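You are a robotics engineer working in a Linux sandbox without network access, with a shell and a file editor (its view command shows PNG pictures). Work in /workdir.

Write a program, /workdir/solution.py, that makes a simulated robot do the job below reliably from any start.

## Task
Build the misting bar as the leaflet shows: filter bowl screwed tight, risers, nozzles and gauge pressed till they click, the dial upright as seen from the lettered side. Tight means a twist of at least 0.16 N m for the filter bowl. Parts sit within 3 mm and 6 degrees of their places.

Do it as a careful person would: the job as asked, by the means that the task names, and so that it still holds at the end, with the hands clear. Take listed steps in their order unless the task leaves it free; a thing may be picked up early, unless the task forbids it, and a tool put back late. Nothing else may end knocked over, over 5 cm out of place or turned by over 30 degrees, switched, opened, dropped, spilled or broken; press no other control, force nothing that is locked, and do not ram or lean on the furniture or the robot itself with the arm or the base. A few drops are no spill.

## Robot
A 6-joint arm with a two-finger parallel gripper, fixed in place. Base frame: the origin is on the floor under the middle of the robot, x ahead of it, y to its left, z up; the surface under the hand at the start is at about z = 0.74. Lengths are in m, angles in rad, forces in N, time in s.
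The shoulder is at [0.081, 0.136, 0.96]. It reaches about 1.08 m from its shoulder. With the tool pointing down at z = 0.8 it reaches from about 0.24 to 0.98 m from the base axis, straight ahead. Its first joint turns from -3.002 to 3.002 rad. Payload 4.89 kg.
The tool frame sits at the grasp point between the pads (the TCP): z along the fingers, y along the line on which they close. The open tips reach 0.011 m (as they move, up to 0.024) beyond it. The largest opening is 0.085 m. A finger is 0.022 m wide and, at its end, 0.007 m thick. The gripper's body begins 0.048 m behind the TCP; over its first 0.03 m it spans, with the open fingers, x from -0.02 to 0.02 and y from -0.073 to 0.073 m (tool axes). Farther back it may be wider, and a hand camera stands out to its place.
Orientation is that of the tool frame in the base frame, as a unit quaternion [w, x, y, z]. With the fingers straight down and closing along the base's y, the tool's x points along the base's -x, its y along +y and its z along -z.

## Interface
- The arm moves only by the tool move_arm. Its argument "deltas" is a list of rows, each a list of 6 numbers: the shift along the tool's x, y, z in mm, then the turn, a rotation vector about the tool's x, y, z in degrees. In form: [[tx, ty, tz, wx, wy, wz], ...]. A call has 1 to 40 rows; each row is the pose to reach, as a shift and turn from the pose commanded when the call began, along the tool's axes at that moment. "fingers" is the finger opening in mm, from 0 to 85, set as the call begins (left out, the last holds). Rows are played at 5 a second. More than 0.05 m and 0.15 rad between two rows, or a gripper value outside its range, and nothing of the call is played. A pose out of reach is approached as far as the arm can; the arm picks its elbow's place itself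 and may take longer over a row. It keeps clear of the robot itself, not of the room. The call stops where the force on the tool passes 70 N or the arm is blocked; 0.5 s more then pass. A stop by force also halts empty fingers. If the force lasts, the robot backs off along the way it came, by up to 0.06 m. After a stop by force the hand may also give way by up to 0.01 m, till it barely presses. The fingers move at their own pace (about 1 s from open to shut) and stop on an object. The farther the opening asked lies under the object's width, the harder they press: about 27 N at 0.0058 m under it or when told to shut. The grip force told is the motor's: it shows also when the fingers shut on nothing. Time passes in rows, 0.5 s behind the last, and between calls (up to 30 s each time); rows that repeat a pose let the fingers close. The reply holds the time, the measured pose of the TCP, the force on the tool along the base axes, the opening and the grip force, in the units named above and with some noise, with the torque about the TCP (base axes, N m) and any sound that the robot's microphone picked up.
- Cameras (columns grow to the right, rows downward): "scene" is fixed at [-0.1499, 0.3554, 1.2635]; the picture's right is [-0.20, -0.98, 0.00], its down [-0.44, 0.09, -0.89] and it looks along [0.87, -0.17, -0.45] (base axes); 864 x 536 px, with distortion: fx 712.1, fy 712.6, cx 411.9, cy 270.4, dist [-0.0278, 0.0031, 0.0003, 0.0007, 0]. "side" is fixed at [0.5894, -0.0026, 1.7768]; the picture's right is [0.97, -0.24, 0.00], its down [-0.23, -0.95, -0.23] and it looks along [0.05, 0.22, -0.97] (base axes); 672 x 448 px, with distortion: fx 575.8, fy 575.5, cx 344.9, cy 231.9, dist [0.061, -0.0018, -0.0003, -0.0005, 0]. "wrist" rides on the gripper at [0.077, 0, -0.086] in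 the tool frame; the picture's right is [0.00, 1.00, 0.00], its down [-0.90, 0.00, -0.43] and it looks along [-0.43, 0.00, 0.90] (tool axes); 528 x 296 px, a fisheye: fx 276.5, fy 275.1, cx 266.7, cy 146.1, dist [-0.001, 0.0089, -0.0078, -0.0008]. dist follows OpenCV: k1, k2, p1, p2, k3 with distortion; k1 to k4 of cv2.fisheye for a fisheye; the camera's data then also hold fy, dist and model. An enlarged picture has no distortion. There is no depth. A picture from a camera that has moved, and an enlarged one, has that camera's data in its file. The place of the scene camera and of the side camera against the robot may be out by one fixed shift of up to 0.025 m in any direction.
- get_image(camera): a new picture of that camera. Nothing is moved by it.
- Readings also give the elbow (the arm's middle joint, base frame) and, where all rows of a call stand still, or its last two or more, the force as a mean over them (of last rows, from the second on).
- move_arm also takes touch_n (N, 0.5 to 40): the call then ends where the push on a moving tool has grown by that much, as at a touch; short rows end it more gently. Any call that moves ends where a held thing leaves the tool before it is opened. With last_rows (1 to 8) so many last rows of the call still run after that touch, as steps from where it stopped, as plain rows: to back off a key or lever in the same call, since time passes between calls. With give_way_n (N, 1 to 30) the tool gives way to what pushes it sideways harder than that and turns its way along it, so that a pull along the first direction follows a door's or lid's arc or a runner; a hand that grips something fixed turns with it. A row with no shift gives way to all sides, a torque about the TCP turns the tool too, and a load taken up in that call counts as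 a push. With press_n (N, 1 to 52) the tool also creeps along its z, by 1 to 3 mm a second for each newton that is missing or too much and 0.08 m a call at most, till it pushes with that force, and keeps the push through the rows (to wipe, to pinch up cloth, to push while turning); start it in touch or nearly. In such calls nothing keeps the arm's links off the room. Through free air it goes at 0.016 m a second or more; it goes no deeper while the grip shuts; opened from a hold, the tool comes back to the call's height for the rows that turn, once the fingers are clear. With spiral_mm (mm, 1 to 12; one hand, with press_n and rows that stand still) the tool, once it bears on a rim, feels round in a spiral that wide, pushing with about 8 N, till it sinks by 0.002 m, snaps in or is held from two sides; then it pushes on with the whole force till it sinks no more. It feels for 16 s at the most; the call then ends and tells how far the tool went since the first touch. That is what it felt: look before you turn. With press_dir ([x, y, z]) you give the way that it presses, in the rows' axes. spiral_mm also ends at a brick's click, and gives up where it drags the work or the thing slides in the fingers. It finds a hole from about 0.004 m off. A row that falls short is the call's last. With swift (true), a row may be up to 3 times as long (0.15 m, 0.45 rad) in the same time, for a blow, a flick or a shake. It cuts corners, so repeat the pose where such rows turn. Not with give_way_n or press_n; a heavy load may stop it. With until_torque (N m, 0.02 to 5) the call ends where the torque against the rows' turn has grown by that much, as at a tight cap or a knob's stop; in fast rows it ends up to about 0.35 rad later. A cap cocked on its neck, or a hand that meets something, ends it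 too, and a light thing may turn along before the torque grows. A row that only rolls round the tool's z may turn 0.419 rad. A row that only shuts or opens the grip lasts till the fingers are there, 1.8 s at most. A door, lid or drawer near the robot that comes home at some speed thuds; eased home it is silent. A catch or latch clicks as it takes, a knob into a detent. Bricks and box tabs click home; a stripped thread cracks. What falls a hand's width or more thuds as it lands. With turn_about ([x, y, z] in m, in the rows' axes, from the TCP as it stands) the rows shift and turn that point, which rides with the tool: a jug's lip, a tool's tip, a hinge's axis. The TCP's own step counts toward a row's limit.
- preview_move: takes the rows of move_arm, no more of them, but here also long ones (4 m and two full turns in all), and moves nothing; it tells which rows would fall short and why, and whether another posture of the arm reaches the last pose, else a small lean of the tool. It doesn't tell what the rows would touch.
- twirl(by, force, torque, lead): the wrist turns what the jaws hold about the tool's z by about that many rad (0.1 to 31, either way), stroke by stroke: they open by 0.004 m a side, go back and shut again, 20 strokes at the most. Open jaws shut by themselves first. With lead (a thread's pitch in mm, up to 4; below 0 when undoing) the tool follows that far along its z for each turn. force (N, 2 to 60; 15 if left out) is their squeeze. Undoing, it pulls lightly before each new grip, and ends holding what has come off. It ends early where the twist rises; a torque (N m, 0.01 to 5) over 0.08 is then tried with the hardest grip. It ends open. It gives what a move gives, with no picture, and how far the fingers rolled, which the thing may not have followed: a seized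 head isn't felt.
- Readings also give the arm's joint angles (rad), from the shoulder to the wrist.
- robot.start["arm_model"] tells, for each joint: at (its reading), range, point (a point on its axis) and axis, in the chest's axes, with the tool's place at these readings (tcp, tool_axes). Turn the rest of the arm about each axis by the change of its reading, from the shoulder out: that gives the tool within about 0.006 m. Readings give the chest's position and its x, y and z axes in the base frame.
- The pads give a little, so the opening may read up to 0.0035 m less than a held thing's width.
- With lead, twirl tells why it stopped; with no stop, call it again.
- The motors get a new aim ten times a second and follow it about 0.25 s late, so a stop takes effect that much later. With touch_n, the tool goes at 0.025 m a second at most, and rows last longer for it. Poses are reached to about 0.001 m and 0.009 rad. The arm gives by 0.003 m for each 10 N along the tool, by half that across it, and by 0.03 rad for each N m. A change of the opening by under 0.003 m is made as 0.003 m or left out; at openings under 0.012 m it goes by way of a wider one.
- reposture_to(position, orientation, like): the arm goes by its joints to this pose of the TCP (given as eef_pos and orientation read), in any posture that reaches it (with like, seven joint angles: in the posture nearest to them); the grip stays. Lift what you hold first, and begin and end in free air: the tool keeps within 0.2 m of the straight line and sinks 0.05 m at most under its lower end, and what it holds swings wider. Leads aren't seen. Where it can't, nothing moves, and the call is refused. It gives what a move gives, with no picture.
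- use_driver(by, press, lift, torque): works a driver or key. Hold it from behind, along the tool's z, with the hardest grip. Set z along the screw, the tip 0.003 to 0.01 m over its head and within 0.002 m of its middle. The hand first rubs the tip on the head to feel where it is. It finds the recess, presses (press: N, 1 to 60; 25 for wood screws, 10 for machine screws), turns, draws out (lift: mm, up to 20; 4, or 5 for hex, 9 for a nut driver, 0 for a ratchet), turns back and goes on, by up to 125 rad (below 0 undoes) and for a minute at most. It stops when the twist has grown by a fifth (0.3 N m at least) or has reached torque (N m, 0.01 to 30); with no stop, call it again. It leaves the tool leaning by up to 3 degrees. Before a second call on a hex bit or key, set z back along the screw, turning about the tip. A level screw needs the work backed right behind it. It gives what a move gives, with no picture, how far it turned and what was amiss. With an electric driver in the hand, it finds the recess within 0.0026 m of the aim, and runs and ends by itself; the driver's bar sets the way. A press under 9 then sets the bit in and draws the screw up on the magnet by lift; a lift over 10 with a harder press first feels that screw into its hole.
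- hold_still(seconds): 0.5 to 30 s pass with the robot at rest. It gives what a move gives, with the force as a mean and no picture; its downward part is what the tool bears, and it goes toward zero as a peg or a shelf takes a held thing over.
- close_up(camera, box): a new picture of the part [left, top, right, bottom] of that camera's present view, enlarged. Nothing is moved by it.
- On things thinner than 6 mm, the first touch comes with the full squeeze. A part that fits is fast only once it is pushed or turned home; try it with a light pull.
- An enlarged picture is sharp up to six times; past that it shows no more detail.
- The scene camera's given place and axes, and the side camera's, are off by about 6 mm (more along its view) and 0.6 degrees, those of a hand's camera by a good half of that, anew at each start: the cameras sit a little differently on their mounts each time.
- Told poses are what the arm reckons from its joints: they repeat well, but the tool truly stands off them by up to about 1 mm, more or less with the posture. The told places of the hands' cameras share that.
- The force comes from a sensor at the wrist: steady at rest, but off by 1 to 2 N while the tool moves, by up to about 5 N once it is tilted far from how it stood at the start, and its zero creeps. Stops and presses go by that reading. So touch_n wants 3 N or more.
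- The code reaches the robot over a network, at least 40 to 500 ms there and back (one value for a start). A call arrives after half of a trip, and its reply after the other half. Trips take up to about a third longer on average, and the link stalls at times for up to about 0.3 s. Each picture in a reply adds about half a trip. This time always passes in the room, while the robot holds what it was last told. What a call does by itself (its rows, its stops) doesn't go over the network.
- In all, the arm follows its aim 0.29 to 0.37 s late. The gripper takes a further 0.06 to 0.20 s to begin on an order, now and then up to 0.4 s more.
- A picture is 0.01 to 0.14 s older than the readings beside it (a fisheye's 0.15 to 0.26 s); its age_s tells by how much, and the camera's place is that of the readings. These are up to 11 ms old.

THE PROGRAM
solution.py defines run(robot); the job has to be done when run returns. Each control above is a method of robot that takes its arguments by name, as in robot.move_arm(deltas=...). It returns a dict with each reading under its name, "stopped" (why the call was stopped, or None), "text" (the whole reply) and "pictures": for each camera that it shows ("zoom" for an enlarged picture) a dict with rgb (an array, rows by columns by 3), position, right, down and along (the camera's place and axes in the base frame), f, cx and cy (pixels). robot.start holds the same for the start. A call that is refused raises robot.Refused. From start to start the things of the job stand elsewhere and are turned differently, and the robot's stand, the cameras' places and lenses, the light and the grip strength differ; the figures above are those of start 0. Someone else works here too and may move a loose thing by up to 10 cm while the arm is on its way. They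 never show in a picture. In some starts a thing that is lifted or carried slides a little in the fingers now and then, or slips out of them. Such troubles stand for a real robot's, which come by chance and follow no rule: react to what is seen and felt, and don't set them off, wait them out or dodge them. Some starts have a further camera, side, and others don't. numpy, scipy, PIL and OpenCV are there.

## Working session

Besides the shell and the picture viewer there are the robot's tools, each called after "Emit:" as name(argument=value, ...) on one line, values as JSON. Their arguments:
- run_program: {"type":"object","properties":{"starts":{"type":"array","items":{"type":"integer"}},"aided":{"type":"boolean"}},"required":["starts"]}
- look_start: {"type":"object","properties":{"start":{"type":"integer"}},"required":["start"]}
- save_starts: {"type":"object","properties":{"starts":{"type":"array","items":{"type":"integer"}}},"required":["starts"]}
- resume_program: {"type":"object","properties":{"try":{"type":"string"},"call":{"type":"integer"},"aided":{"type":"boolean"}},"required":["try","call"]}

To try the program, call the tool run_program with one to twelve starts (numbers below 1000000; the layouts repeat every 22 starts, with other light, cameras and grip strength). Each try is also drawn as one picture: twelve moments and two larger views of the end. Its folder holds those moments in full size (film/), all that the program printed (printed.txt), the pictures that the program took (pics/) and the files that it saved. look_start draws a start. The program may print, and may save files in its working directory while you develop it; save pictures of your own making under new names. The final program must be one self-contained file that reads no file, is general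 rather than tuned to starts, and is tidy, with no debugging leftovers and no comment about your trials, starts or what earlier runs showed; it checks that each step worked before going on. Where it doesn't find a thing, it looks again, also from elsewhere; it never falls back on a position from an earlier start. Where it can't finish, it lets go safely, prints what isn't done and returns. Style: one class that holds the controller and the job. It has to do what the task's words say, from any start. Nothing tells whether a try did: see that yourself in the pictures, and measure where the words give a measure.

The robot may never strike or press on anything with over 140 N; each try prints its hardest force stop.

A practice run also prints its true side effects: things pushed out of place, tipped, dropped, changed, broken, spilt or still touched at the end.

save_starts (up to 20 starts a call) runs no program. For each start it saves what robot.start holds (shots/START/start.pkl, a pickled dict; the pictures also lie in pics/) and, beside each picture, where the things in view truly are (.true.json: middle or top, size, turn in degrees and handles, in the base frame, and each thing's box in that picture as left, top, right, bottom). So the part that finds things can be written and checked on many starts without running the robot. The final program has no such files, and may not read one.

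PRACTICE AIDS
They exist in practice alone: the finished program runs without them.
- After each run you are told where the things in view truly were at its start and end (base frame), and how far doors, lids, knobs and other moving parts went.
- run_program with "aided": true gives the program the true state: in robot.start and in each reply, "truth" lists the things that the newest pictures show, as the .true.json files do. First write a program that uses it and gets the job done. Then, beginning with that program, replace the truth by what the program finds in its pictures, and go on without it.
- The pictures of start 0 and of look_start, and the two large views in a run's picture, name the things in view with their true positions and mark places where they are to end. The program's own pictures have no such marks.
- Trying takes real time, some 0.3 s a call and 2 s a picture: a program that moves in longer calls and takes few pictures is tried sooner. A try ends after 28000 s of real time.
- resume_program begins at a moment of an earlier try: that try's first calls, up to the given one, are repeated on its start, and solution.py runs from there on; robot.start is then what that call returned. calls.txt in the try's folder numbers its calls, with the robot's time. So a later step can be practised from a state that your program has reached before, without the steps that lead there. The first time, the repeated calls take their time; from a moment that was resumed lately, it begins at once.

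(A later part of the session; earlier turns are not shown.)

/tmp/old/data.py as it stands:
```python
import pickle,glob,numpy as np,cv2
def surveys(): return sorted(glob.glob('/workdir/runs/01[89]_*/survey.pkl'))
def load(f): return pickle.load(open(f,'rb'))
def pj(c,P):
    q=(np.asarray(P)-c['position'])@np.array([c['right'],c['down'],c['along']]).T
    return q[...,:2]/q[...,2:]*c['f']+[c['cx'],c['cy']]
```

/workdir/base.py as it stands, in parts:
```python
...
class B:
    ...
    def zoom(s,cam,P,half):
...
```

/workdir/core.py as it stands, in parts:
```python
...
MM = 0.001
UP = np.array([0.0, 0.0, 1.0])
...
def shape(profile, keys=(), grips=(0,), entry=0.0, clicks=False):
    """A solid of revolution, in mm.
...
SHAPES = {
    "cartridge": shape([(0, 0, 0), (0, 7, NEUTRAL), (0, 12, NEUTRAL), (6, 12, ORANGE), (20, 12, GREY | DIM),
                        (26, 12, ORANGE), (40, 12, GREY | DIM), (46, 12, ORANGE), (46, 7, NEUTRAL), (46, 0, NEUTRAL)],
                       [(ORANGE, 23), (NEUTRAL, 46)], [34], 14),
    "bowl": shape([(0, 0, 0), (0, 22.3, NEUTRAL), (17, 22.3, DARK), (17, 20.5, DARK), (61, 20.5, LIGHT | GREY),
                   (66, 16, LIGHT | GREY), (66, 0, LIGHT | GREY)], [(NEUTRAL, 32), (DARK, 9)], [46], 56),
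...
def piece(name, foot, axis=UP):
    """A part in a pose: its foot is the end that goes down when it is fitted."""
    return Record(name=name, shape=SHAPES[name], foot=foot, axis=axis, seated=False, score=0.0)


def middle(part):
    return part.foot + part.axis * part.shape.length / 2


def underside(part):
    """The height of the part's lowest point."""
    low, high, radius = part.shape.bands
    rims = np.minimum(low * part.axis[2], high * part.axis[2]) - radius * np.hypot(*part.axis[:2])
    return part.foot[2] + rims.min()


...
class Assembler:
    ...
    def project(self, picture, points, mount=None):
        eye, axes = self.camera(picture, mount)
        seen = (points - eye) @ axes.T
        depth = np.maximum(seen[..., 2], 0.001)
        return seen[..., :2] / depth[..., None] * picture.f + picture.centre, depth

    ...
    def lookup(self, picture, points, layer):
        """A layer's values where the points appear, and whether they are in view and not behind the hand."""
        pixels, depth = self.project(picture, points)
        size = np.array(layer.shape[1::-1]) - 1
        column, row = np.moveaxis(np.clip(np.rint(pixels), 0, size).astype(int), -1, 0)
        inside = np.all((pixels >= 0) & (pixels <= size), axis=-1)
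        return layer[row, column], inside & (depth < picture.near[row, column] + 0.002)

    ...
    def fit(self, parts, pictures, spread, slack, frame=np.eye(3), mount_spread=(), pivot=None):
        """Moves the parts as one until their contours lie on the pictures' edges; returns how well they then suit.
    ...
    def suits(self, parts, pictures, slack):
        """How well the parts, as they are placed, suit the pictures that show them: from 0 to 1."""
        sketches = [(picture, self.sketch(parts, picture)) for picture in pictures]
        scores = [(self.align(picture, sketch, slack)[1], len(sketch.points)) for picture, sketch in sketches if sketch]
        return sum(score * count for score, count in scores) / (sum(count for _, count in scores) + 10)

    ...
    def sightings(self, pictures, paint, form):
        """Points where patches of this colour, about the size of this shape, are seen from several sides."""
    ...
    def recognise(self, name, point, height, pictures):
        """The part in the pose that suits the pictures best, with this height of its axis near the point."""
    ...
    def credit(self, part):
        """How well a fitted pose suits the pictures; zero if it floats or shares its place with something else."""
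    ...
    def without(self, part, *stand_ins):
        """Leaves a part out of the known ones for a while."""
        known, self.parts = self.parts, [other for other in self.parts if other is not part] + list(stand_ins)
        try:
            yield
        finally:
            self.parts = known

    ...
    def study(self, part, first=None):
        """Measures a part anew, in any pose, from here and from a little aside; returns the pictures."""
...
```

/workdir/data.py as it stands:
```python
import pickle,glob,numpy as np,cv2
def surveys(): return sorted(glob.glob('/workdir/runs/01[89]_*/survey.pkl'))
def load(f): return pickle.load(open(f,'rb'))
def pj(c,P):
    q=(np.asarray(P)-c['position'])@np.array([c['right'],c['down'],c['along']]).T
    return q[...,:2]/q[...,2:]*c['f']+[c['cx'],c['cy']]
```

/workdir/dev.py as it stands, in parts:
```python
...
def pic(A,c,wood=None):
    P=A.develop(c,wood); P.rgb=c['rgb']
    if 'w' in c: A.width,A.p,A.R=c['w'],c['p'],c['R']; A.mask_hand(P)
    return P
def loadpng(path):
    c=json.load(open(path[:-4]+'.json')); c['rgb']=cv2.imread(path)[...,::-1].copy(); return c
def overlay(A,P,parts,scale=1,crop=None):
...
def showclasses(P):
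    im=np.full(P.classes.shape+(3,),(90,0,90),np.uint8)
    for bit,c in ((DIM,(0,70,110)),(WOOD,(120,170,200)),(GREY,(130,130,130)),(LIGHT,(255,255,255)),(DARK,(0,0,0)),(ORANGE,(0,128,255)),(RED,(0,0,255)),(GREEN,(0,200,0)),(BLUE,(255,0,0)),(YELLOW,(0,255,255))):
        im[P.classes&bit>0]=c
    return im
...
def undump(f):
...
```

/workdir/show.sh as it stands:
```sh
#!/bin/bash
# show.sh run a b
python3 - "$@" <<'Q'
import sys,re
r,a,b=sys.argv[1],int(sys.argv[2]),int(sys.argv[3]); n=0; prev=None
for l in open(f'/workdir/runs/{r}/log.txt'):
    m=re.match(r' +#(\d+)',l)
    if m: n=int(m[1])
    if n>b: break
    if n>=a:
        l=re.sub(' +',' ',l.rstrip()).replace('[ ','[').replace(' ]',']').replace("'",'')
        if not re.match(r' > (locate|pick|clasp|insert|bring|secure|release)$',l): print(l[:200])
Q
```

Emit:
run_program(starts=[2006,2003,2010], aided=true)

```text
start 2006: the program ran to its end; ended at 459 s after 235 calls; force stops 0; side effects: none; picture: runs/045_start2006/film.png
truly, at the start (base frame, m): nozzle strainer middle [0.35, 0.511, 0.752], turned 172.0 degrees; nozzle strainer middle [0.668, 0.778, 0.752], turned 33.0 degrees; nozzle strainer middle [0.423, 0.513, 0.752], turned -143.0 degrees; nozzle strainer middle [0.653, 0.537, 0.752], turned -73.0 degrees; filter cartridge middle [0.666, 0.684, 0.763], turned -119.0 degrees; blue riser middle [0.258, 0.6, 0.799], turned 0.0 degrees; blue mist nozzle middle [0.202, 0.527, 0.751], turned -5.0 degrees; red riser middle [0.154, 0.6, 0.784], turned 0.0 degrees; red mist nozzle middle [0.182, 0.699, 0.751], turned -80.0 degrees; green riser middle [0.206, 0.6, 0.807], turned 0.0 degrees; green mist nozzle middle [0.446, 0.653, 0.751], turned -34.0 degrees; yellow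 riser middle [0.31, 0.6, 0.792], turned 0.0 degrees; yellow mist nozzle middle [0.146, 0.771, 0.751], turned 109.0 degrees; pressure gauge middle [0.124, 0.698, 0.761], turned 134.0 degrees; filter bowl middle [0.615, 0.857, 0.762], turned 9.0 degrees; pumice jug middle [0.009, 0.606, 0.803], turned -90.0 degrees
truly, at the end (base frame, m): nozzle strainer middle [0.35, 0.511, 0.752], turned 172.0 degrees; nozzle strainer middle [0.668, 0.778, 0.752], turned 33.0 degrees; nozzle strainer middle [0.423, 0.513, 0.752], turned -143.0 degrees; nozzle strainer middle [0.653, 0.537, 0.752], turned -73.0 degrees; filter cartridge middle [0.565, 0.731, 0.809], turned -110.0 degrees; blue riser middle [0.258, 0.6, 0.799], turned 0.0 degrees; blue mist nozzle middle [0.202, 0.527, 0.751], turned -5.0 degrees; red riser middle [0.154, 0.6, 0.784], turned 0.0 degrees; red mist nozzle middle [0.182, 0.699, 0.751], turned -80.0 degrees; green riser middle [0.206, 0.6, 0.807], turned 0.0 degrees; green mist nozzle middle [0.446, 0.653, 0.751], turned -34.0 degrees; yellow riser middle [0.31, 0.6, 0.792], turned 0.0 degrees; yellow mist nozzle middle [0.146, 0.771, 0.751], turned 109.0 degrees; pressure gauge middle [0.088, 0.776, 0.761], turned -89.0 degrees; filter bowl middle [0.566, 0.731, 0.809], turned -148.0 degrees; pumice jug middle [0.009, 0.606, 0.803], turned -90.0 degrees
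gauge: the fingers did not close on it
gauge: it is not where it was
gauge: it is not where it was
gauge: it is not where it was
gauge: it is not where it was
gauge: it is not where it was
gauge: it is not where it was
gauge: it is not where it was
calls 235 pics 89 clock 459 real 620 cpu 69

start 2003: the program ran to its end; ended at 405 s after 200 calls; force stops 0; side effects: none; picture: runs/045_start2003/film.png
truly, at the start (base frame, m): nozzle strainer middle [0.325, 0.75, 0.752], turned 90.0 degrees; nozzle strainer middle [0.394, 0.751, 0.752], turned 36.0 degrees; nozzle strainer middle [0.444, 0.676, 0.759], turned -45.0 degrees; nozzle strainer middle [0.611, 0.616, 0.752], turned -27.0 degrees; filter cartridge middle [0.661, 0.757, 0.763], turned -107.0 degrees; blue riser middle [0.258, 0.7, 0.799], turned 0.0 degrees; blue mist nozzle middle [0.032, 0.853, 0.751], turned -95.0 degrees; red riser middle [0.154, 0.7, 0.784], turned 0.0 degrees; red mist nozzle middle [0.196, 0.882, 0.751], turned 3.0 degrees; green riser middle [0.206, 0.7, 0.807], turned 0.0 degrees; green mist nozzle middle [0.101, 0.819, 0.751], turned -38.0 degrees; yellow riser middle [0.31, 0.7, 0.792], turned 0.0 degrees; yellow mist nozzle middle [0.173, 0.831, 0.751], turned 88.0 degrees; pressure gauge middle [0.353, 0.638, 0.761], turned 167.0 degrees; filter bowl middle [0.683, 0.833, 0.762], turned 13.0 degrees
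truly, at the end (base frame, m): nozzle strainer middle [0.325, 0.75, 0.752], turned 90.0 degrees; nozzle strainer middle [0.394, 0.751, 0.752], turned 36.0 degrees; nozzle strainer middle [0.444, 0.676, 0.759], turned -45.0 degrees; nozzle strainer middle [0.611, 0.616, 0.752], turned -27.0 degrees; filter cartridge middle [0.567, 0.83, 0.809], turned -92.0 degrees; blue riser middle [0.258, 0.7, 0.799], turned 0.0 degrees; blue mist nozzle middle [0.032, 0.853, 0.751], turned -95.0 degrees; red riser middle [0.154, 0.7, 0.784], turned 0.0 degrees; red mist nozzle middle [0.196, 0.882, 0.751], turned 3.0 degrees; green riser middle [0.206, 0.7, 0.807], turned 0.0 degrees; green mist nozzle middle [0.101, 0.819, 0.751], turned -38.0 degrees; yellow riser middle [0.31, 0.7, 0.792], turned 0.0 degrees; yellow mist nozzle middle [0.173, 0.831, 0.751], turned 88.0 degrees; pressure gauge middle [0.502, 0.83, 0.799], turned 0.0 degrees; filter bowl middle [0.566, 0.83, 0.809], turned -128.0 degrees; misting manifold middle [0.432, 0.83, 0.77], turned 0.0 degrees
gauge: it does not go in
calls 200 pics 42 clock 405 real 547 cpu 41

start 2010: the program ran to its end; ended at 265 s after 122 calls; force stops 0; side effects: none; picture: runs/045_start2010/film.png
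truly, at the start (base frame, m): nozzle strainer middle [0.486, -0.657, 0.752], turned -19.0 degrees; nozzle strainer middle [0.5, -0.345, 0.752], turned 29.0 degrees; nozzle strainer middle [0.573, -0.655, 0.752], turned -120.0 degrees; nozzle strainer middle [0.687, -0.606, 0.752], turned -129.0 degrees; filter cartridge middle [0.618, -0.577, 0.763], turned 37.0 degrees; blue riser middle [0.45, -0.158, 0.799], turned -90.0 degrees; blue mist nozzle middle [0.695, -0.145, 0.751], turned -139.0 degrees; red riser middle [0.45, -0.054, 0.784], turned -90.0 degrees; red mist nozzle middle [0.551, 0.0, 0.751], turned -98.0 degrees; green riser middle [0.45, -0.106, 0.807], turned -90.0 degrees; green mist nozzle middle [0.569, -0.057, 0.751], turned -140.0 degrees; yellow riser middle [0.45, -0.21, 0.792], turned -90.0 degrees; yellow mist nozzle middle [0.36, -0.313, 0.751], turned 50.0 degrees; pressure gauge middle [0.372, -0.168, 0.761], turned -96.0 degrees; filter bowl middle [0.403, -0.564, 0.762], turned -154.0 degrees; misting manifold middle [0.58, -0.332, 0.77], turned -90.0 degrees
truly, at the end (base frame, m): nozzle strainer middle [0.486, -0.657, 0.752], turned -19.0 degrees; nozzle strainer middle [0.5, -0.345, 0.752], turned 29.0 degrees; nozzle strainer middle [0.573, -0.655, 0.752], turned -120.0 degrees; nozzle strainer middle [0.687, -0.606, 0.752], turned -129.0 degrees; filter cartridge middle [0.579, -0.466, 0.809], turned 38.0 degrees; blue riser middle [0.45, -0.158, 0.799], turned -90.0 degrees; blue mist nozzle middle [0.695, -0.145, 0.751], turned -139.0 degrees; red riser middle [0.45, -0.054, 0.784], turned -90.0 degrees; red mist nozzle middle [0.551, 0.0, 0.751], turned -98.0 degrees; green riser middle [0.45, -0.106, 0.807], turned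 -90.0 degrees; green mist nozzle middle [0.569, -0.057, 0.751], turned -140.0 degrees; yellow riser middle [0.45, -0.21, 0.792], turned -90.0 degrees; yellow mist nozzle middle [0.36, -0.313, 0.751], turned 50.0 degrees; pressure gauge middle [0.58, -0.402, 0.799], turned -90.0 degrees; filter bowl middle [0.579, -0.466, 0.809], turned 164.0 degrees; misting manifold middle [0.58, -0.332, 0.77], turned -90.0 degrees
calls 122 pics 35 clock 265 real 377 cpu 34
```

```bash
cd /workdir; for r in 2006 2003; do n=$(grep -B1 'INSTALL gauge' runs/045_start$r/log.txt | head -1 | cut -d' ' -f2); echo == $r $n; ./show.sh 045_start$r $n 400 | cut -c1-190 | head -110; done
```

```text
== 2006 123
 #123 t291 n5 [135.8 -0.6 151.3] F [-0.6 0.9 -0.1] Tz -0.01 w 60.8
DONE bowl 198s
CHECKPOINT 123
INSTALL gauge foot[70.5 0. 38.] ax[0. 0. 1.] sc0.00
 #124 t296 n24 {fingers: 85.0} [-64.1 -52. 229.8] F [-0.1 0.8 0.3] Tz -0.04 w 85.3
 #126 t302 n23 {fingers: 85.0} [0. -83.4 214.2] F [-0.5 0.7 0.2] Tz 0.0 w 85.3
 register 0.51
REMEASURE [0.3 0.2 -0.] 0.05 truth (array([1.2, -0.9]), 0.0, np.float64(0.14)) 11
 plan merit 0.89 phi 15 tilt 16 open 54 0.2s
 #128 t305 n10 {fingers: 85.0} [-305.7 -30.8 100.3] F [0.3 0.6 0.6] Tz 0.03 w 85.3
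 #130 t306 n3 {fingers: 85.0} [-302.8 14.4 120.2] F [-0.2 0.3 0.] Tz -0.01 w 85.3
 study gauge foot[-307.1 -31.3 -0.3] ax[0.01 -0. 1.] sc0.56 err[-0.4 0.9 -0.6] 1d
 plan merit 0.91 phi 15 tilt 16 open 54 0.2s
 #132 t309 n3 {fingers: 54.0} [-304.6 -31.1 100.6] F [0.6 1. 0.9] Tz 0.05 w 54.5
 #133 t312 n13 {touch_n: 6.0} [-304.6 -30.9 40.8] F [0. 0.8 0.9] Tz 0.03 w 54.5
 #134 t314 n1 {fingers: 0.0} [-304.7 -30.9 40.9] F [-0.1 0.9 0.6] Tz 0.03 w 0.0
 #135 t315 n2 [-304.7 -30.9 40.9] F [0.3 0.6 0.7] Tz 0.02 w 0.0
 #136 t316 n1 {fingers: 54.0} [-304.3 -31. 40.8] F [0.6 1. 0.8] Tz 0.04 w 54.0
 ! clasp the fingers did not close on it
 ! pick the fingers did not close on it
 > back_off
 #137 t318 n5 [-304.3 -30.8 100.3] F [0.4 1. -0.1] Tz 0.05 w 54.0
 plan merit 0.91 phi 15 tilt 16 open 54 0.2s
 #138 t320 n2 {fingers: 85.0} [-304.3 -30.8 100.2] F [0.2 1.3 -0.4] Tz 0.06 w 85.3
 #140 t321 n3 {fingers: 85.0} [-301.8 13.8 120.4] F [0.9 0.4 -0.1] Tz 0.0 w 85.3
 study gauge foot[-307.1 -31.3 -0.3] ax[0.01 -0. 1.] sc0.56 err[35.5 -77.2 -0.6] 179d
 ! pick it is not where it was
 > back_off
 #142 t324 n7 {fingers: 85.0} [-266.1 -145.8 207.8] F [-0.1 1.5 -0.5] Tz 0.03 w 85.3
 #144 t327 n12 {fingers: 85.0} [-150.4 -21.9 181.8] F [0.8 0.8 0.8] Tz 0.1 w 85.3
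 #146 t331 n12 {fingers: 85.0} [-356.1 12. 231.5] F [-0.7 0.2 0.6] Tz 0.04 w 85.3
 #148 t332 n4 {fingers: 85.0} [-270.7 -9.9 236.4] F [0. 1.2 0.3] Tz 0.05 w 85.3
 > take_stock
 plan merit -0.03 phi -135 tilt 45 open 54 VIA gauge foot[-124.9 -179.2 35.4] ax[-0.37 -0.83 -0.41] sc0.00 0.2s
 #150 t335 n6 {fingers: 85.0} [-336.4 48.7 86.7] F [1.7 1.2 0.4] Tz 0.08 w 85.3
 #152 t337 n3 {fingers: 85.0} [-347.4 91.7 106.3] F [1.4 0.6 0.4] Tz 0.06 w 85.3
 study gauge foot[-343.4 46.6 41.2] ax[-0.01 0.01 -1.] sc0.70 err[-1.1 1. -1.2] 1d
 ! pick it is not where it was
 > back_off
 #154 t340 n8 {fingers: 85.0} [-301.9 -67.5 207.7] F [-0.1 0.8 0.4] Tz 0.02 w 85.3
 #156 t343 n12 {fingers: 85.0} [-186.7 57. 182.7] F [0.7 1.5 0.4] Tz 0.17 w 85.3
 #158 t345 n8 {fingers: 85.0} [-361.7 57.6 239.4] F [0.2 0.8 0.5] Tz -0.02 w 85.3
 #160 t347 n3 {fingers: 85.0} [-307.3 25.7 236.8] F [0.2 1.1 0.1] Tz 0.03 w 85.3
 > take_stock
 plan merit -0.01 phi -135 tilt 45 open 54 VIA gauge foot[-124.9 -179.2 35.4] ax[-0.37 -0.83 -0.41] sc0.00 0.2s
 #162 t351 n6 {fingers: 85.0} [-337.7 45.3 85.6] F [1.1 1.1 1.3] Tz 0.14 w 85.3
 #164 t353 n3 {fingers: 85.0} [-326.3 88.8 105.1] F [0.3 1. 0.1] Tz 0.1 w 85.3
 study gauge foot[-343.5 46.9 41.4] ax[-0.01 -0. -1.] sc0.66 err[-1.2 1.1 -0.9] 0d
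 ! pick it is not where it was
 > back_off
 #166 t356 n10 {fingers: 85.0} [-301. -67.1 207.6] F [0.1 1.4 0.] Tz 0.04 w 85.3
 #168 t359 n12 {fingers: 85.0} [-187.1 56.9 182.2] F [0.8 0.9 0.8] Tz 0.11 w 85.3
 #170 t362 n8 {fingers: 85.0} [-362. 57.7 240.1] F [0.6 0.8 -0.5] Tz -0.01 w 85.3
 #172 t363 n3 {fingers: 85.0} [-307.3 25.8 237.] F [-0.9 1.2 1.] Tz 0.01 w 85.3
 > take_stock
 plan merit 0.00 phi -135 tilt 45 open 54 VIA gauge foot[-124.9 -179.2 35.4] ax[-0.37 -0.83 -0.41] sc0.00 0.2s
 #174 t369 n6 {fingers: 85.0} [-333. 43.8 85.4] F [1.7 1. 0.8] Tz 0.16 w 85.3
 #176 t371 n3 {fingers: 85.0} [-321.3 87.3 105.6] F [1.6 0.6 0.5] Tz 0.09 w 85.3
 study gauge foot[-343.6 46.8 41.6] ax[-0.01 0. -1.] sc0.67 err[-1.2 1. -0.7] 0d
 ! pick it is not where it was
 > back_off
 #178 t374 n10 {fingers: 85.0} [-302.1 -67.2 207.4] F [-0.2 0.8 0.3] Tz 0.03 w 85.3
 #180 t377 n12 {fingers: 85.0} [-187.8 57.1 182.7] F [1.4 1.4 0.8] Tz 0.15 w 85.3
 #182 t380 n8 {fingers: 85.0} [-361.2 56.7 240.] F [0.1 0.7 0.1] Tz -0.01 w 85.3
 #184 t381 n3 {fingers: 85.0} [-307.4 25.9 237.] F [-0.6 2. 0.2] Tz 0.05 w 85.3
 > take_stock
 plan merit 0.02 phi -135 tilt 45 open 54 VIA gauge foot[-124.9 -179.2 35.4] ax[-0.37 -0.83 -0.41] sc0.00 0.2s
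 #186 t386 n6 {fingers: 85.0} [-333.1 44.5 85.9] F [0.8 1.6 1.] Tz 0.17 w 85.3
 #188 t388 n3 {fingers: 85.0} [-321.3 88.3 105.6] F [0.7 0.8 0.2] Tz 0.12 w 85.3
 study gauge foot[-343.4 46.8 41.8] ax[-0. -0. -1.] sc0.67 err[-0.9 1. -0.5] 0d
 ! pick it is not where it was
 > back_off
 #190 t391 n10 {fingers: 85.0} [-301.9 -68. 207.5] F [0.3 1.2 -0.5] Tz 0.06 w 85.3
 #192 t395 n12 {fingers: 85.0} [-186.5 56.7 182.4] F [0.6 1. 0.7] Tz 0.11 w 85.3
 #194 t397 n8 {fingers: 85.0} [-361.7 56.8 239.7] F [-0.7 0.9 -0.3] Tz -0.02 w 85.3
 #196 t398 n3 {fingers: 85.0} [-307.5 25.3 237.1] F [-0.2 0.6 0.3] Tz 0.01 w 85.3
 > take_stock
 plan merit 0.00 phi -135 tilt 45 open 54 VIA gauge foot[-124.9 -179.2 35.4] ax[-0.37 -0.83 -0.41] sc0.00 0.2s
 #198 t403 n6 {fingers: 85.0} [-333.4 43.6 85.7] F [0.5 1.7 0.7] Tz 0.2 w 85.3
 #200 t405 n3 {fingers: 85.0} [-321.8 86.9 105.6] F [1.2 1.5 0.3] Tz 0.2 w 85.3
 study gauge foot[-343.6 46.7 41.6] ax[-0. 0. -1.] sc0.67 err[-1.2 0.9 -0.7] 0d
 ! pick it is not where it was
 > back_off
 #202 t408 n10 {fingers: 85.0} [-302. -67.3 207.1] F [0.2 0.9 0.5] Tz 0.05 w 85.3
 #204 t411 n12 {fingers: 85.0} [-186.6 56.5 182.3] F [0.9 1.1 0.8] Tz 0.13 w 85.3
 #206 t414 n8 {fingers: 85.0} [-361.8 57.5 240.] F [-0.2 0.9 -0.2] Tz -0.01 w 85.3
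 #208 t415 n3 {fingers: 85.0} [-307.3 25.5 237.] F [-0.5 0.8 0.5] Tz 0.04 w 85.3
 > take_stock
 plan merit -0.01 phi -135 tilt 45 open 54 VIA gauge foot[-124.9 -179.2 35.4] ax[-0.37 -0.83 -0.41] sc0.00 0.2s
 #210 t419 n6 {fingers: 85.0} [-336.3 45.3 86.6] F [0.6 1.7 0.4] Tz 0.18 w 85.3
 #212 t421 n3 {fingers: 85.0} [-325.1 89.2 106.2] F [0.7 1.3 0.3] Tz 0.17 w 85.3
 study gauge foot[-343.6 46.8 41.2] ax[-0. -0. -1.] sc0.68 err[-1.2 0.9 -1.1] 0d
 ! pick it is not where it was
 > back_off
DONE gauge 130s
 #214 t425 n13 {fingers: 85.0} [17.6 -126.1 335.8] F [-0.6 0.9 -0.1] Tz -0.03 w 85.3
 #216 t429 n18 {fingers: 85.0} [192.4 -85.9 330.7] F [-0.9 0.7 0.] Tz -0.09 w 85.3
 #218 t432 n8 {fingers: 85.0} [82.2 -22.5 330.3] F [-1. -0.1 0.4] Tz -0.01 w 85.3
 #220 t434 n10 {fingers: 85.0} [152. -200.7 293.2] F [0. 1. 0.4] Tz -0.01 w 85.3
 #222 t440 n23 {fingers: 85.0} [-103.9 -7.8 331.2] F [-0.8 0.4 1.1] Tz -0.02 w 85.3
 #224 t442 n7 {fingers: 85.0} [-45.4 22.6 354.4] F [-1. 0. 0.5] Tz -0.01 w 85.3
 #226 t448 n23 {fingers: 85.0} [73.6 -183. 283.7] F [0.4 0.8 0.6] Tz 0.1 w 85.3
 #228 t450 n8 {fingers: 85.0} [-216. -201.8 284.6] F [1.2 0.7 -0.2] Tz 0.15 w 85.3
 #230 t453 n9 {fingers: 85.0} [-266.8 80.7 356.5] F [-0.2 0.3 -0.2] Tz -0.01 w 85.3
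 #232 t457 n14 {fingers: 85.0} [-280. -66.7 356.6] F [-0.4 1.5 0.7] Tz 0.04 w 85.3
 #234 t459 n4 {fingers: 85.0} [-356.9 -51.8 343.4] F [-0.7 0.4 0.5] Tz -0.02 w 85.3
 > take_stock
CHECKPOINT 235
== 2003 155
 #155 t322 n4 [134.8 -6.8 153.7] F [-0.2 0.9 0.6] Tz 0.06 w 61.3
DONE bowl 228s
CHECKPOINT 155
INSTALL gauge foot[70.5 -0. 38.] ax[0. 0. 1.] sc0.00
 #156 t324 n7 {fingers: 85.0} [-64. -52.8 230.1] F [-0.2 1.2 0.7] Tz -0.01 w 85.1
 #158 t330 n23 {fingers: 85.0} [0.7 -83.5 214.8] F [-1. -0.4 0.2] Tz -0.02 w 85.1
 register 0.56
REMEASURE [-0.2 -0.2 -0.] -0.08 truth (array([0.2, -0.]), 0.0, np.float64(-0.03)) 8
 plan merit 0.86 phi -15 tilt 15 open 54 0.2s
 #160 t333 n9 {fingers: 85.0} [-79. -190.2 101.4] F [0.2 0.5 -0.5] Tz -0.05 w 85.1
 #162 t335 n3 {fingers: 85.0} [-38.7 -170. 121.4] F [-0.5 0.2 -0.2] Tz 0.0 w 85.1
 study gauge foot[-78.1 -191.1 0.1] ax[0. -0. 1.] sc0.91 err[1.2 0.9 -0.8] 0d
 plan merit 0.88 phi -15 tilt 15 open 54 0.2s
 #164 t337 n3 {fingers: 54.0} [-79.8 -188.7 100.9] F [0.1 0.5 -0.2] Tz -0.04 w 54.0
 #165 t340 n12 {touch_n: 6.0} [-79.4 -189.1 41.2] F [-0.1 0.5 0.6] Tz -0.02 w 54.0
 #166 t342 n1 {fingers: 0.0} [-79.3 -189.1 41.3] F [-0.3 0.4 0.5] Tz -0.01 w 39.5
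 #167 t345 n10 {touch_n: 8.0} [-78.7 -189.2 76.] F [0.1 0.4 -0.8] Tz -0.04 w 39.5
 #168 t349 n16 [68.3 -2. 113.8] F [-0.2 0.7 0.] Tz -0.02 w 39.5
 grip gauge foot[70.2 -0.3 72.6] ax[-0. 0. 1.] sc0.91 was err[0.3 -0. -1.3] 1d moved [0. 0. 0.] phi -15.0 err[0.3 -0. -1.3] 1d | still 0.84 best 0.83 err[0.2 1.5 -1.4] 1d
 dial 86.8
 #170 t351 n3 {touch_n: 7.0} [68.3 -1.9 101.7] F [0. 1.3 0.7] Tz -0.02 w 39.5
 #171 t353 n7 {touch_n: 5.0} [68. -2. 90.1] F [-0.5 0.4 0.9] Tz 0.0 w 39.5 STOP 7: touch
 ! insert it does not go in
 > back_off
 #172 t355 n1 {fingers: 50.0} [68.7 -1.9 89.9] F [-0.2 1. 1.1] Tz -0.03 w 50.1
 #173 t356 n5 [68.6 -2.2 150.2] F [-0.4 1. 0.3] Tz -0.04 w 50.1
 #174 t360 n12 {fingers: 85.0} [-63.2 -54. 229.4] F [0.4 0.9 0.4] Tz 0.01 w 84.8
 #176 t365 n23 {fingers: 85.0} [0.4 -83.8 214.1] F [-0.5 -0.1 -0.1] Tz 0.03 w 84.8
 register 0.5
REMEASURE [0.2 0.2 -0.] -0.06 truth (array([-0. , -0.2]), 0.0, np.float64(-0.08)) 9
 > set_dial
 #178 t368 n10 {fingers: 85.0} [70.3 -46.8 166.8] F [-0.3 0.2 0.9] Tz 0.03 w 84.8
 #180 t370 n3 {fingers: 85.0} [115.2 -47.1 186.3] F [-0.7 0.3 0.3] Tz 0.0 w 84.8
 study gauge foot[71. 0.3 38.4] ax[-0. -0. 1.] sc0.80 err[1. 0.5 -1.5] 0d
 dial 85.2
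 > grip_to_turn
 #182 t374 n16 {fingers: 52.0} [67.8 -0.8 140.3] F [0.3 1.1 1.1] Tz -0.03 w 52.1
 #183 t378 n13 {touch_n: 6.0} [67.8 -0.8 80.5] F [0.1 1.2 0.7] Tz -0.03 w 52.1
 #184 t379 n1 {fingers: 0.0} [67.8 -0.8 80.5] F [0. 0.6 1.2] Tz -0.03 w 39.2
 #185 t381 n6 [69.3 -2.3 80.3] F [-0.7 0.7 0.7] Tz -0.03 w 39.2
 grip gauge foot[70.8 -0. 38.8] ax[-0. 0. 1.] sc0.80 was err[0.8 0.3 -1.1] 0d moved [0. 0. 0.] phi -15.0 err[0.8 0.3 -1.1] 0d | still 0.84 best 0.84 err[0. 1.1 -0.8] 0d
 dial 40.3
 #187 t383 n1 {fingers: 50.0} [69.3 -2.3 80.3] F [-0.4 0.7 0.5] Tz -0.02 w 49.6
 #188 t385 n5 [69.2 -2.4 140.1] F [-0.1 0.6 -0.1] Tz 0.0 w 49.6
 > grip_to_turn
 #189 t387 n8 {fingers: 52.0} [68.2 -1. 140.] F [0.1 0.7 0.5] Tz -0.02 w 52.9
 #190 t390 n13 {touch_n: 6.0} [68.3 -1.2 80.] F [0. 0.9 1.] Tz -0.03 w 52.9
 #191 t393 n1 {fingers: 0.0} [68.3 -1.1 79.8] F [0.1 0.7 1.2] Tz -0.02 w 39.2
 #192 t395 n6 [69. -2.3 79.9] F [-0.1 1.2 0.7] Tz 0.01 w 39.2
 grip gauge foot[70.4 -0.4 39.1] ax[-0. 0. 1.] sc0.80 was err[0.4 -0.2 -0.8] 0d moved [0. 0. 0.] phi -14.9 err[0.4 -0.2 -0.8] 0d | still 0.85 best 0.84 err[-0.1 0.9 -0.5] 0d
 dial 0.3
 #194 t398 n8 {press_n: 22.0} [68.8 -2.3 78.8] F [-2.2 -2.5 21.4] Tz 0.06 w 39.2 {heard: snap}
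 #195 t399 n1 [68.8 -2.4 78.8] F [1.9 4.9 8.8] Tz 0.04 w 39.2
 #196 t400 n1 [68.8 -2.3 78.8] F [2.6 5.7 4.1] Tz 0.05 w 39.2
 #197 t402 n1 {fingers: 50.0} [68.9 -2.4 78.8] F [-0.1 1. 1.2] Tz 0.01 w 49.6
 #198 t403 n4 [68.3 -2.6 136.3] F [0.3 0.8 0.3] Tz 0.01 w 49.6
 #199 t405 n1 {fingers: 85.0} [68.4 -2.7 136.5] F [-0.1 0.5 0.4] Tz -0.02 w 85.1
DONE gauge 82s
CHECKPOINT 200
```

```bash
cd /workdir; export OMP_NUM_THREADS=1; ls runs/045_start2006/ov | tr '\n' ' '; cat > t_fd.py <<'P'
from dev import *
import glob,sys
ims=[]
for f in sorted(glob.glob('runs/045_start2006/ov/*study.pkl'))[-7:]:
    A,pics,part,before,tr=undump(f)
    if part.name!='gauge': continue
    with A.without(part):
        found=piece(part.name,before.foot,before.axis)
        found.score=A.fit([found],pics,[0.004]*3+[0.1]*3,0.008)
        h=part.shape.keys[0][1]*MM
        r=A.recognise(part.name,found.foot+h*found.axis,h,pics)
        for q in (found,r):
            print(f[-16:],np.round((middle(q)-middle(tr))*1e3,1),np.round(q.axis,2),round(q.score,2),'credit',round(A.credit(q),2),'clear',round((underside(q)-A.origin[2])*1e3,1),[round(A.suits([q],[P],0),2) for P in pics])
    ims.append(np.vstack([cv2.resize(overlay(A,P,[found]),(300,300)) for P in pics]))
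cv2.imwrite('pics/m.png',np.hstack(ims[:4]))
P
python3 t_fd.py
```

```text
0035_study.jpg 0037_study.jpg 0037_study.pkl 0043_grip.jpg 0043_grip.pkl 0051_study.jpg 0053_study.jpg 0053_study.pkl 0059_grip.jpg 0059_grip.pkl 0064_study.jpg 0066_study.jpg 0066_study.pkl 0068_study.jpg 0070_study.jpg 0070_study.pkl 0072_study.jpg 0074_study.jpg 0074_study.pkl 0076_study.jpg 0078_study.jpg 0078_study.pkl 0084_grip.jpg 0084_grip.pkl 0127_register.pkl 0129_study.jpg 0131_study.jpg 0131_study.pkl 0139_study.jpg 0141_study.jpg 0141_study.pkl 0151_study.jpg 0153_study.jpg 0153_study.pkl 0163_study.jpg 0165_study.jpg 0165_study.pkl 0175_study.jpg 0177_study.jpg 0177_study.pkl 0187_study.jpg 0189_study.jpg 0189_study.pkl 0199_study.jpg 0201_study.jpg 0201_study.pkl 0211_study.jpg 0213_study.jpg 0213_study.pkl v/0141_study.pkl [ 39.8 -76.2  17.1] [0.03 0.   1.  ] 0.03 credit 0.0 clear 17.3 [np.float64(0.04), np.float64(0.03)]
v/0141_study.pkl [ 49.7 -70.9  32.4] [-0.78 -0.62  0.02] 0.07 credit 0.0 clear 33.8 [np.float64(0.06), np.float64(0.07)]
v/0153_study.pkl [-0.7  1.3 -0.5] [-0. -0. -1.] 0.46 credit 0.46 clear -0.3 [np.float64(0.33), np.float64(0.52)]
v/0153_study.pkl [-0.7  1.3 -0.5] [-0. -0. -1.] 0.46 credit 0.46 clear -0.3 [np.float64(0.33), np.float64(0.52)]
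v/0165_study.pkl [-0.7  1.5 -0.6] [-0. -0. -1.] 0.48 credit 0.48 clear -0.3 [np.float64(0.3), np.float64(0.57)]
v/0165_study.pkl [-0.7  1.5 -0.6] [-0. -0. -1.] 0.48 credit 0.48 clear -0.3 [np.float64(0.3), np.float64(0.57)]
v/0177_study.pkl [-0.7  1.1 -0.6] [-0.01 -0.   -1.  ] 0.46 credit 0.46 clear -0.4 [np.float64(0.28), np.float64(0.58)]
v/0177_study.pkl [-0.7  1.1 -0.6] [-0.01 -0.   -1.  ] 0.46 credit 0.46 clear -0.4 [np.float64(0.28), np.float64(0.58)]
v/0189_study.pkl [-0.5  1.1 -1.1] [ 0.  0. -1.] 0.47 credit 0.47 clear -0.8 [np.float64(0.34), np.float64(0.56)]
v/0189_study.pkl [-0.5  1.1 -1.1] [ 0.  0. -1.] 0.47 credit 0.47 clear -0.8 [np.float64(0.34), np.float64(0.56)]
v/0201_study.pkl [-0.4  1.2 -0.5] [-0. -0. -1.] 0.48 credit 0.48 clear -0.3 [np.float64(0.31), np.float64(0.58)]
v/0201_study.pkl [-0.4  1.2 -0.5] [-0. -0. -1.] 0.48 credit 0.48 clear -0.2 [np.float64(0.31), np.float64(0.58)]
v/0213_study.pkl [-0.2  1.4 -0.4] [-0.01 -0.01 -1.  ] 0.45 credit 0.45 clear -0.2 [np.float64(0.38), np.float64(0.48)]
v/0213_study.pkl [-0.2  1.4 -0.4] [-0.01 -0.01 -1.  ] 0.45 credit 0.45 clear -0.2 [np.float64(0.38), np.float64(0.48)]
```

View /workdir/pics/m.png

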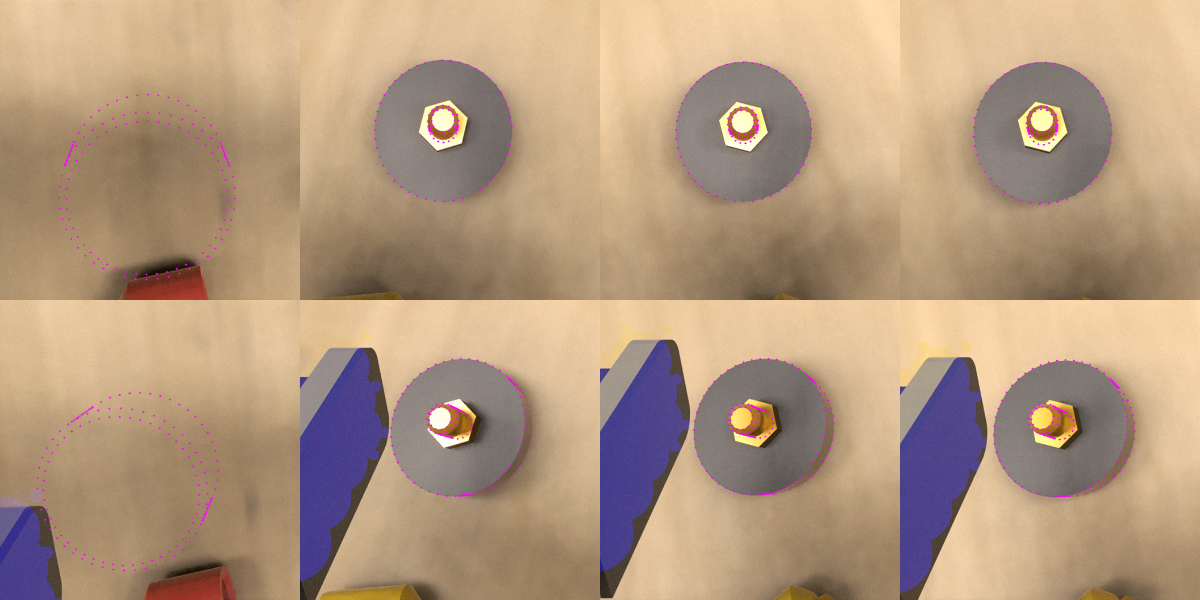

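```bash
cd /workdir; export OMP_NUM_THREADS=1; cat > t_fd2.py <<'P'
from dev import *
import glob,sys,pickle
A,pics,part,before,tr=undump('runs/045_start2006/ov/0153_study.pkl')
row=[cv2.resize(showclasses(P),(300,300)) for P in pics]
A.parts=[p for p in A.parts if p.name!='gauge']
fs=sorted(glob.glob('runs/044_start2006/pics/*zoom.png'))
fs=[f for f in fs if 180<=int(f[-12:-9])<=208] 
Ps=[pic(A,loadpng(f),A.wood) for f in fs]
g=piece('gauge',np.array([0.539,0.658,0.782]),-UP)
ims=[];ims2=[]
for f,P in zip(fs,Ps):
    u,d=A.project(P,middle(g)); 
    print(f[-12:],P.rgb.shape,np.round(u),round(float(A.suits([g],[P],0.003)),2))
    if A.lookup(P,middle(g),P.near)[1]:
        ims.append(cv2.resize(cv2.getRectSubPix(P.rgb[...,::-1].copy(),(100,100),tuple(map(float,u))),(200,200)))
        ims2.append(cv2.resize(cv2.getRectSubPix(showclasses(P),(100,100),tuple(map(float,u))),(200,200)))
for paint,h in SHAPES['gauge'].keys:
    print([np.round(p,3).tolist() for p in A.sightings(Ps,paint,SHAPES['gauge'])])
W=6
top=np.hstack(row); top=np.pad(top,((0,0),(0,200*W-top.shape[1]),(0,0)))
cv2.imwrite('pics/m.png',np.vstack([top,np.hstack(ims[:W]),np.hstack(ims2[:W])]))
P
python3 t_fd2.py
```

```text
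180_zoom.png (528, 528, 3) [ 74. -25.] 0.69
182_zoom.png (528, 528, 3) [294. 534.] 0.65
184_zoom.png (528, 528, 3) [239. 646.] 0.0
186_zoom.png (528, 528, 3) [319. 652.] 0.0
189_zoom.png (528, 528, 3) [ 75. -24.] 0.69
191_zoom.png (528, 528, 3) [289. 536.] 0.66
193_zoom.png (528, 528, 3) [172. 266.] 0.69
195_zoom.png (528, 528, 3) [343. 312.] 0.51
197_zoom.png (528, 528, 3) [213. 333.] 0.82
200_zoom.png (528, 528, 3) [258. 352.] 0.7
202_zoom.png (528, 528, 3) [154. 244.] 0.82
204_zoom.png (528, 528, 3) [132. 281.] 0.24
206_zoom.png (528, 528, 3) [193. 178.] 0.8
208_zoom.png (528, 528, 3) [262. 147.] 0.67
[[0.409, 0.601, 0.908]]
[[0.489, 0.839, 0.784], [0.564, 0.73, 0.838], [0.457, 0.844, 0.784], [0.473, 0.842, 0.784], [0.445, 0.821, 0.856], [0.389, 0.854, 0.784], [0.471, 0.811, 0.886], [0.498, 0.484, 0.784], [0.39, 0.852, 0.88], [0.505, 0.457, 0.75], [0.493, 0.503, 0.812]]
```

View /workdir/pics/m.png

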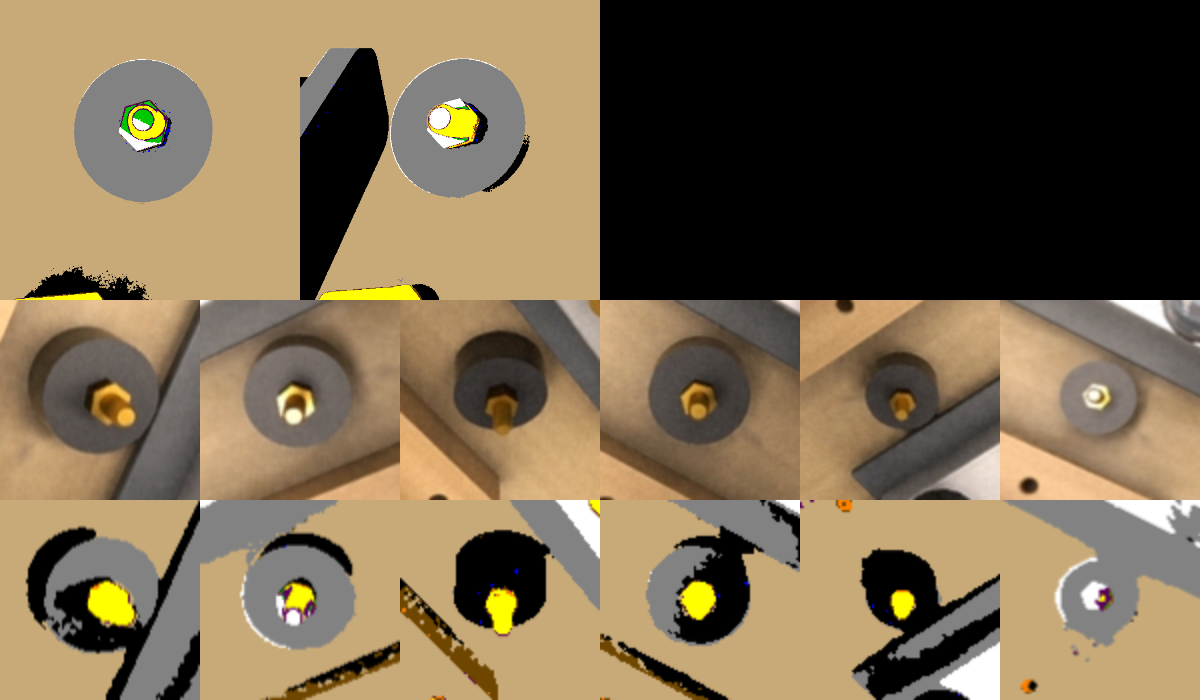

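```bash
cd /workdir; export OMP_NUM_THREADS=1; cat ed.py; cat t_find.py; grep -n "keys" core.py; cat data.py
```

```text
class Ed:
    def __init__(s,f='/workdir/core.py'): s.f=f; s.s=open(f).read()
    def rep(s,old,new,n=1):
        assert s.s.count(old)==n,(s.s.count(old),old)
        s.s=s.s.replace(old,new)
    def block(s,start,end,new):
        a=s.s.index(start); b=s.s.index(end,a) if end else len(s.s); s.s=s.s[:a]+new+s.s[b:]
    def save(s): open(s.f,'w').write(s.s)
from dev import *
import pickle
from common import things,frame
def undist(c):
    K=np.array([[c['f'],0,c['cx']],[0,c['fy'],c['cy']],[0,0,1]]); K2=K.copy(); K2[1,1]=c['f']
    if c['model']=='fisheye': return None
    return dict(c,rgb=cv2.undistort(c['rgb'],K,np.array(c['dist']),None,K2))
for s in range(26):
    st=pickle.load(open(f'shots/{s}/start.pkl','rb')); A=mk(st); o,a,R=frame(things(s))
    r=[]
    for cam in ['scene']:
        if cam not in st['pictures']: continue
        P=A.develop(undist(st['pictures'][cam])); sc,O,ax=A.spot_manifold(P)
        r.append((cam,round(float(sc),2))+((np.round((O[:2]-o)*1e3),round(np.degrees(np.arcsin(np.cross(heading(a),ax[:,0])[2]))),round(heading(a)@ax[:,0])) if sc else ()))
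    print(s,r)
for f in data.surveys():
    d=data.load(f); A=mk(d['start']); P=pic(A,d['pics'][1]); sc,O,ax=A.spot_manifold(P)
    print(f[-22:-11],d['pics'][1]['tag'],P.rgb.shape,round(float(sc),2),np.round((O-d['origin'])*1e3) if sc else None,np.round(ax[:,0]@d['axes'],2) if sc else None)
32:def shape(profile, keys=(), grips=(0,), entry=0.0, clicks=False):
36:    keys: colours by which it is spotted, each with the height of that patch's middle.
44:                  keys=keys, grips=np.array(grips) * MM, girth=2 * np.interp(grips[0], h, r) * MM, entry=entry * MM,
846:        for name in dict.fromkeys(names):
848:            for paint, height in SHAPES[name].keys:
1059:            height = part.shape.keys[0][1] * MM
import pickle,glob,numpy as np,cv2
def surveys(): return sorted(glob.glob('/workdir/runs/01[89]_*/survey.pkl'))
def load(f): return pickle.load(open(f,'rb'))
def pj(c,P):
    q=(np.asarray(P)-c['position'])@np.array([c['right'],c['down'],c['along']]).T
    return q[...,:2]/q[...,2:]*c['f']+[c['cx'],c['cy']]
```

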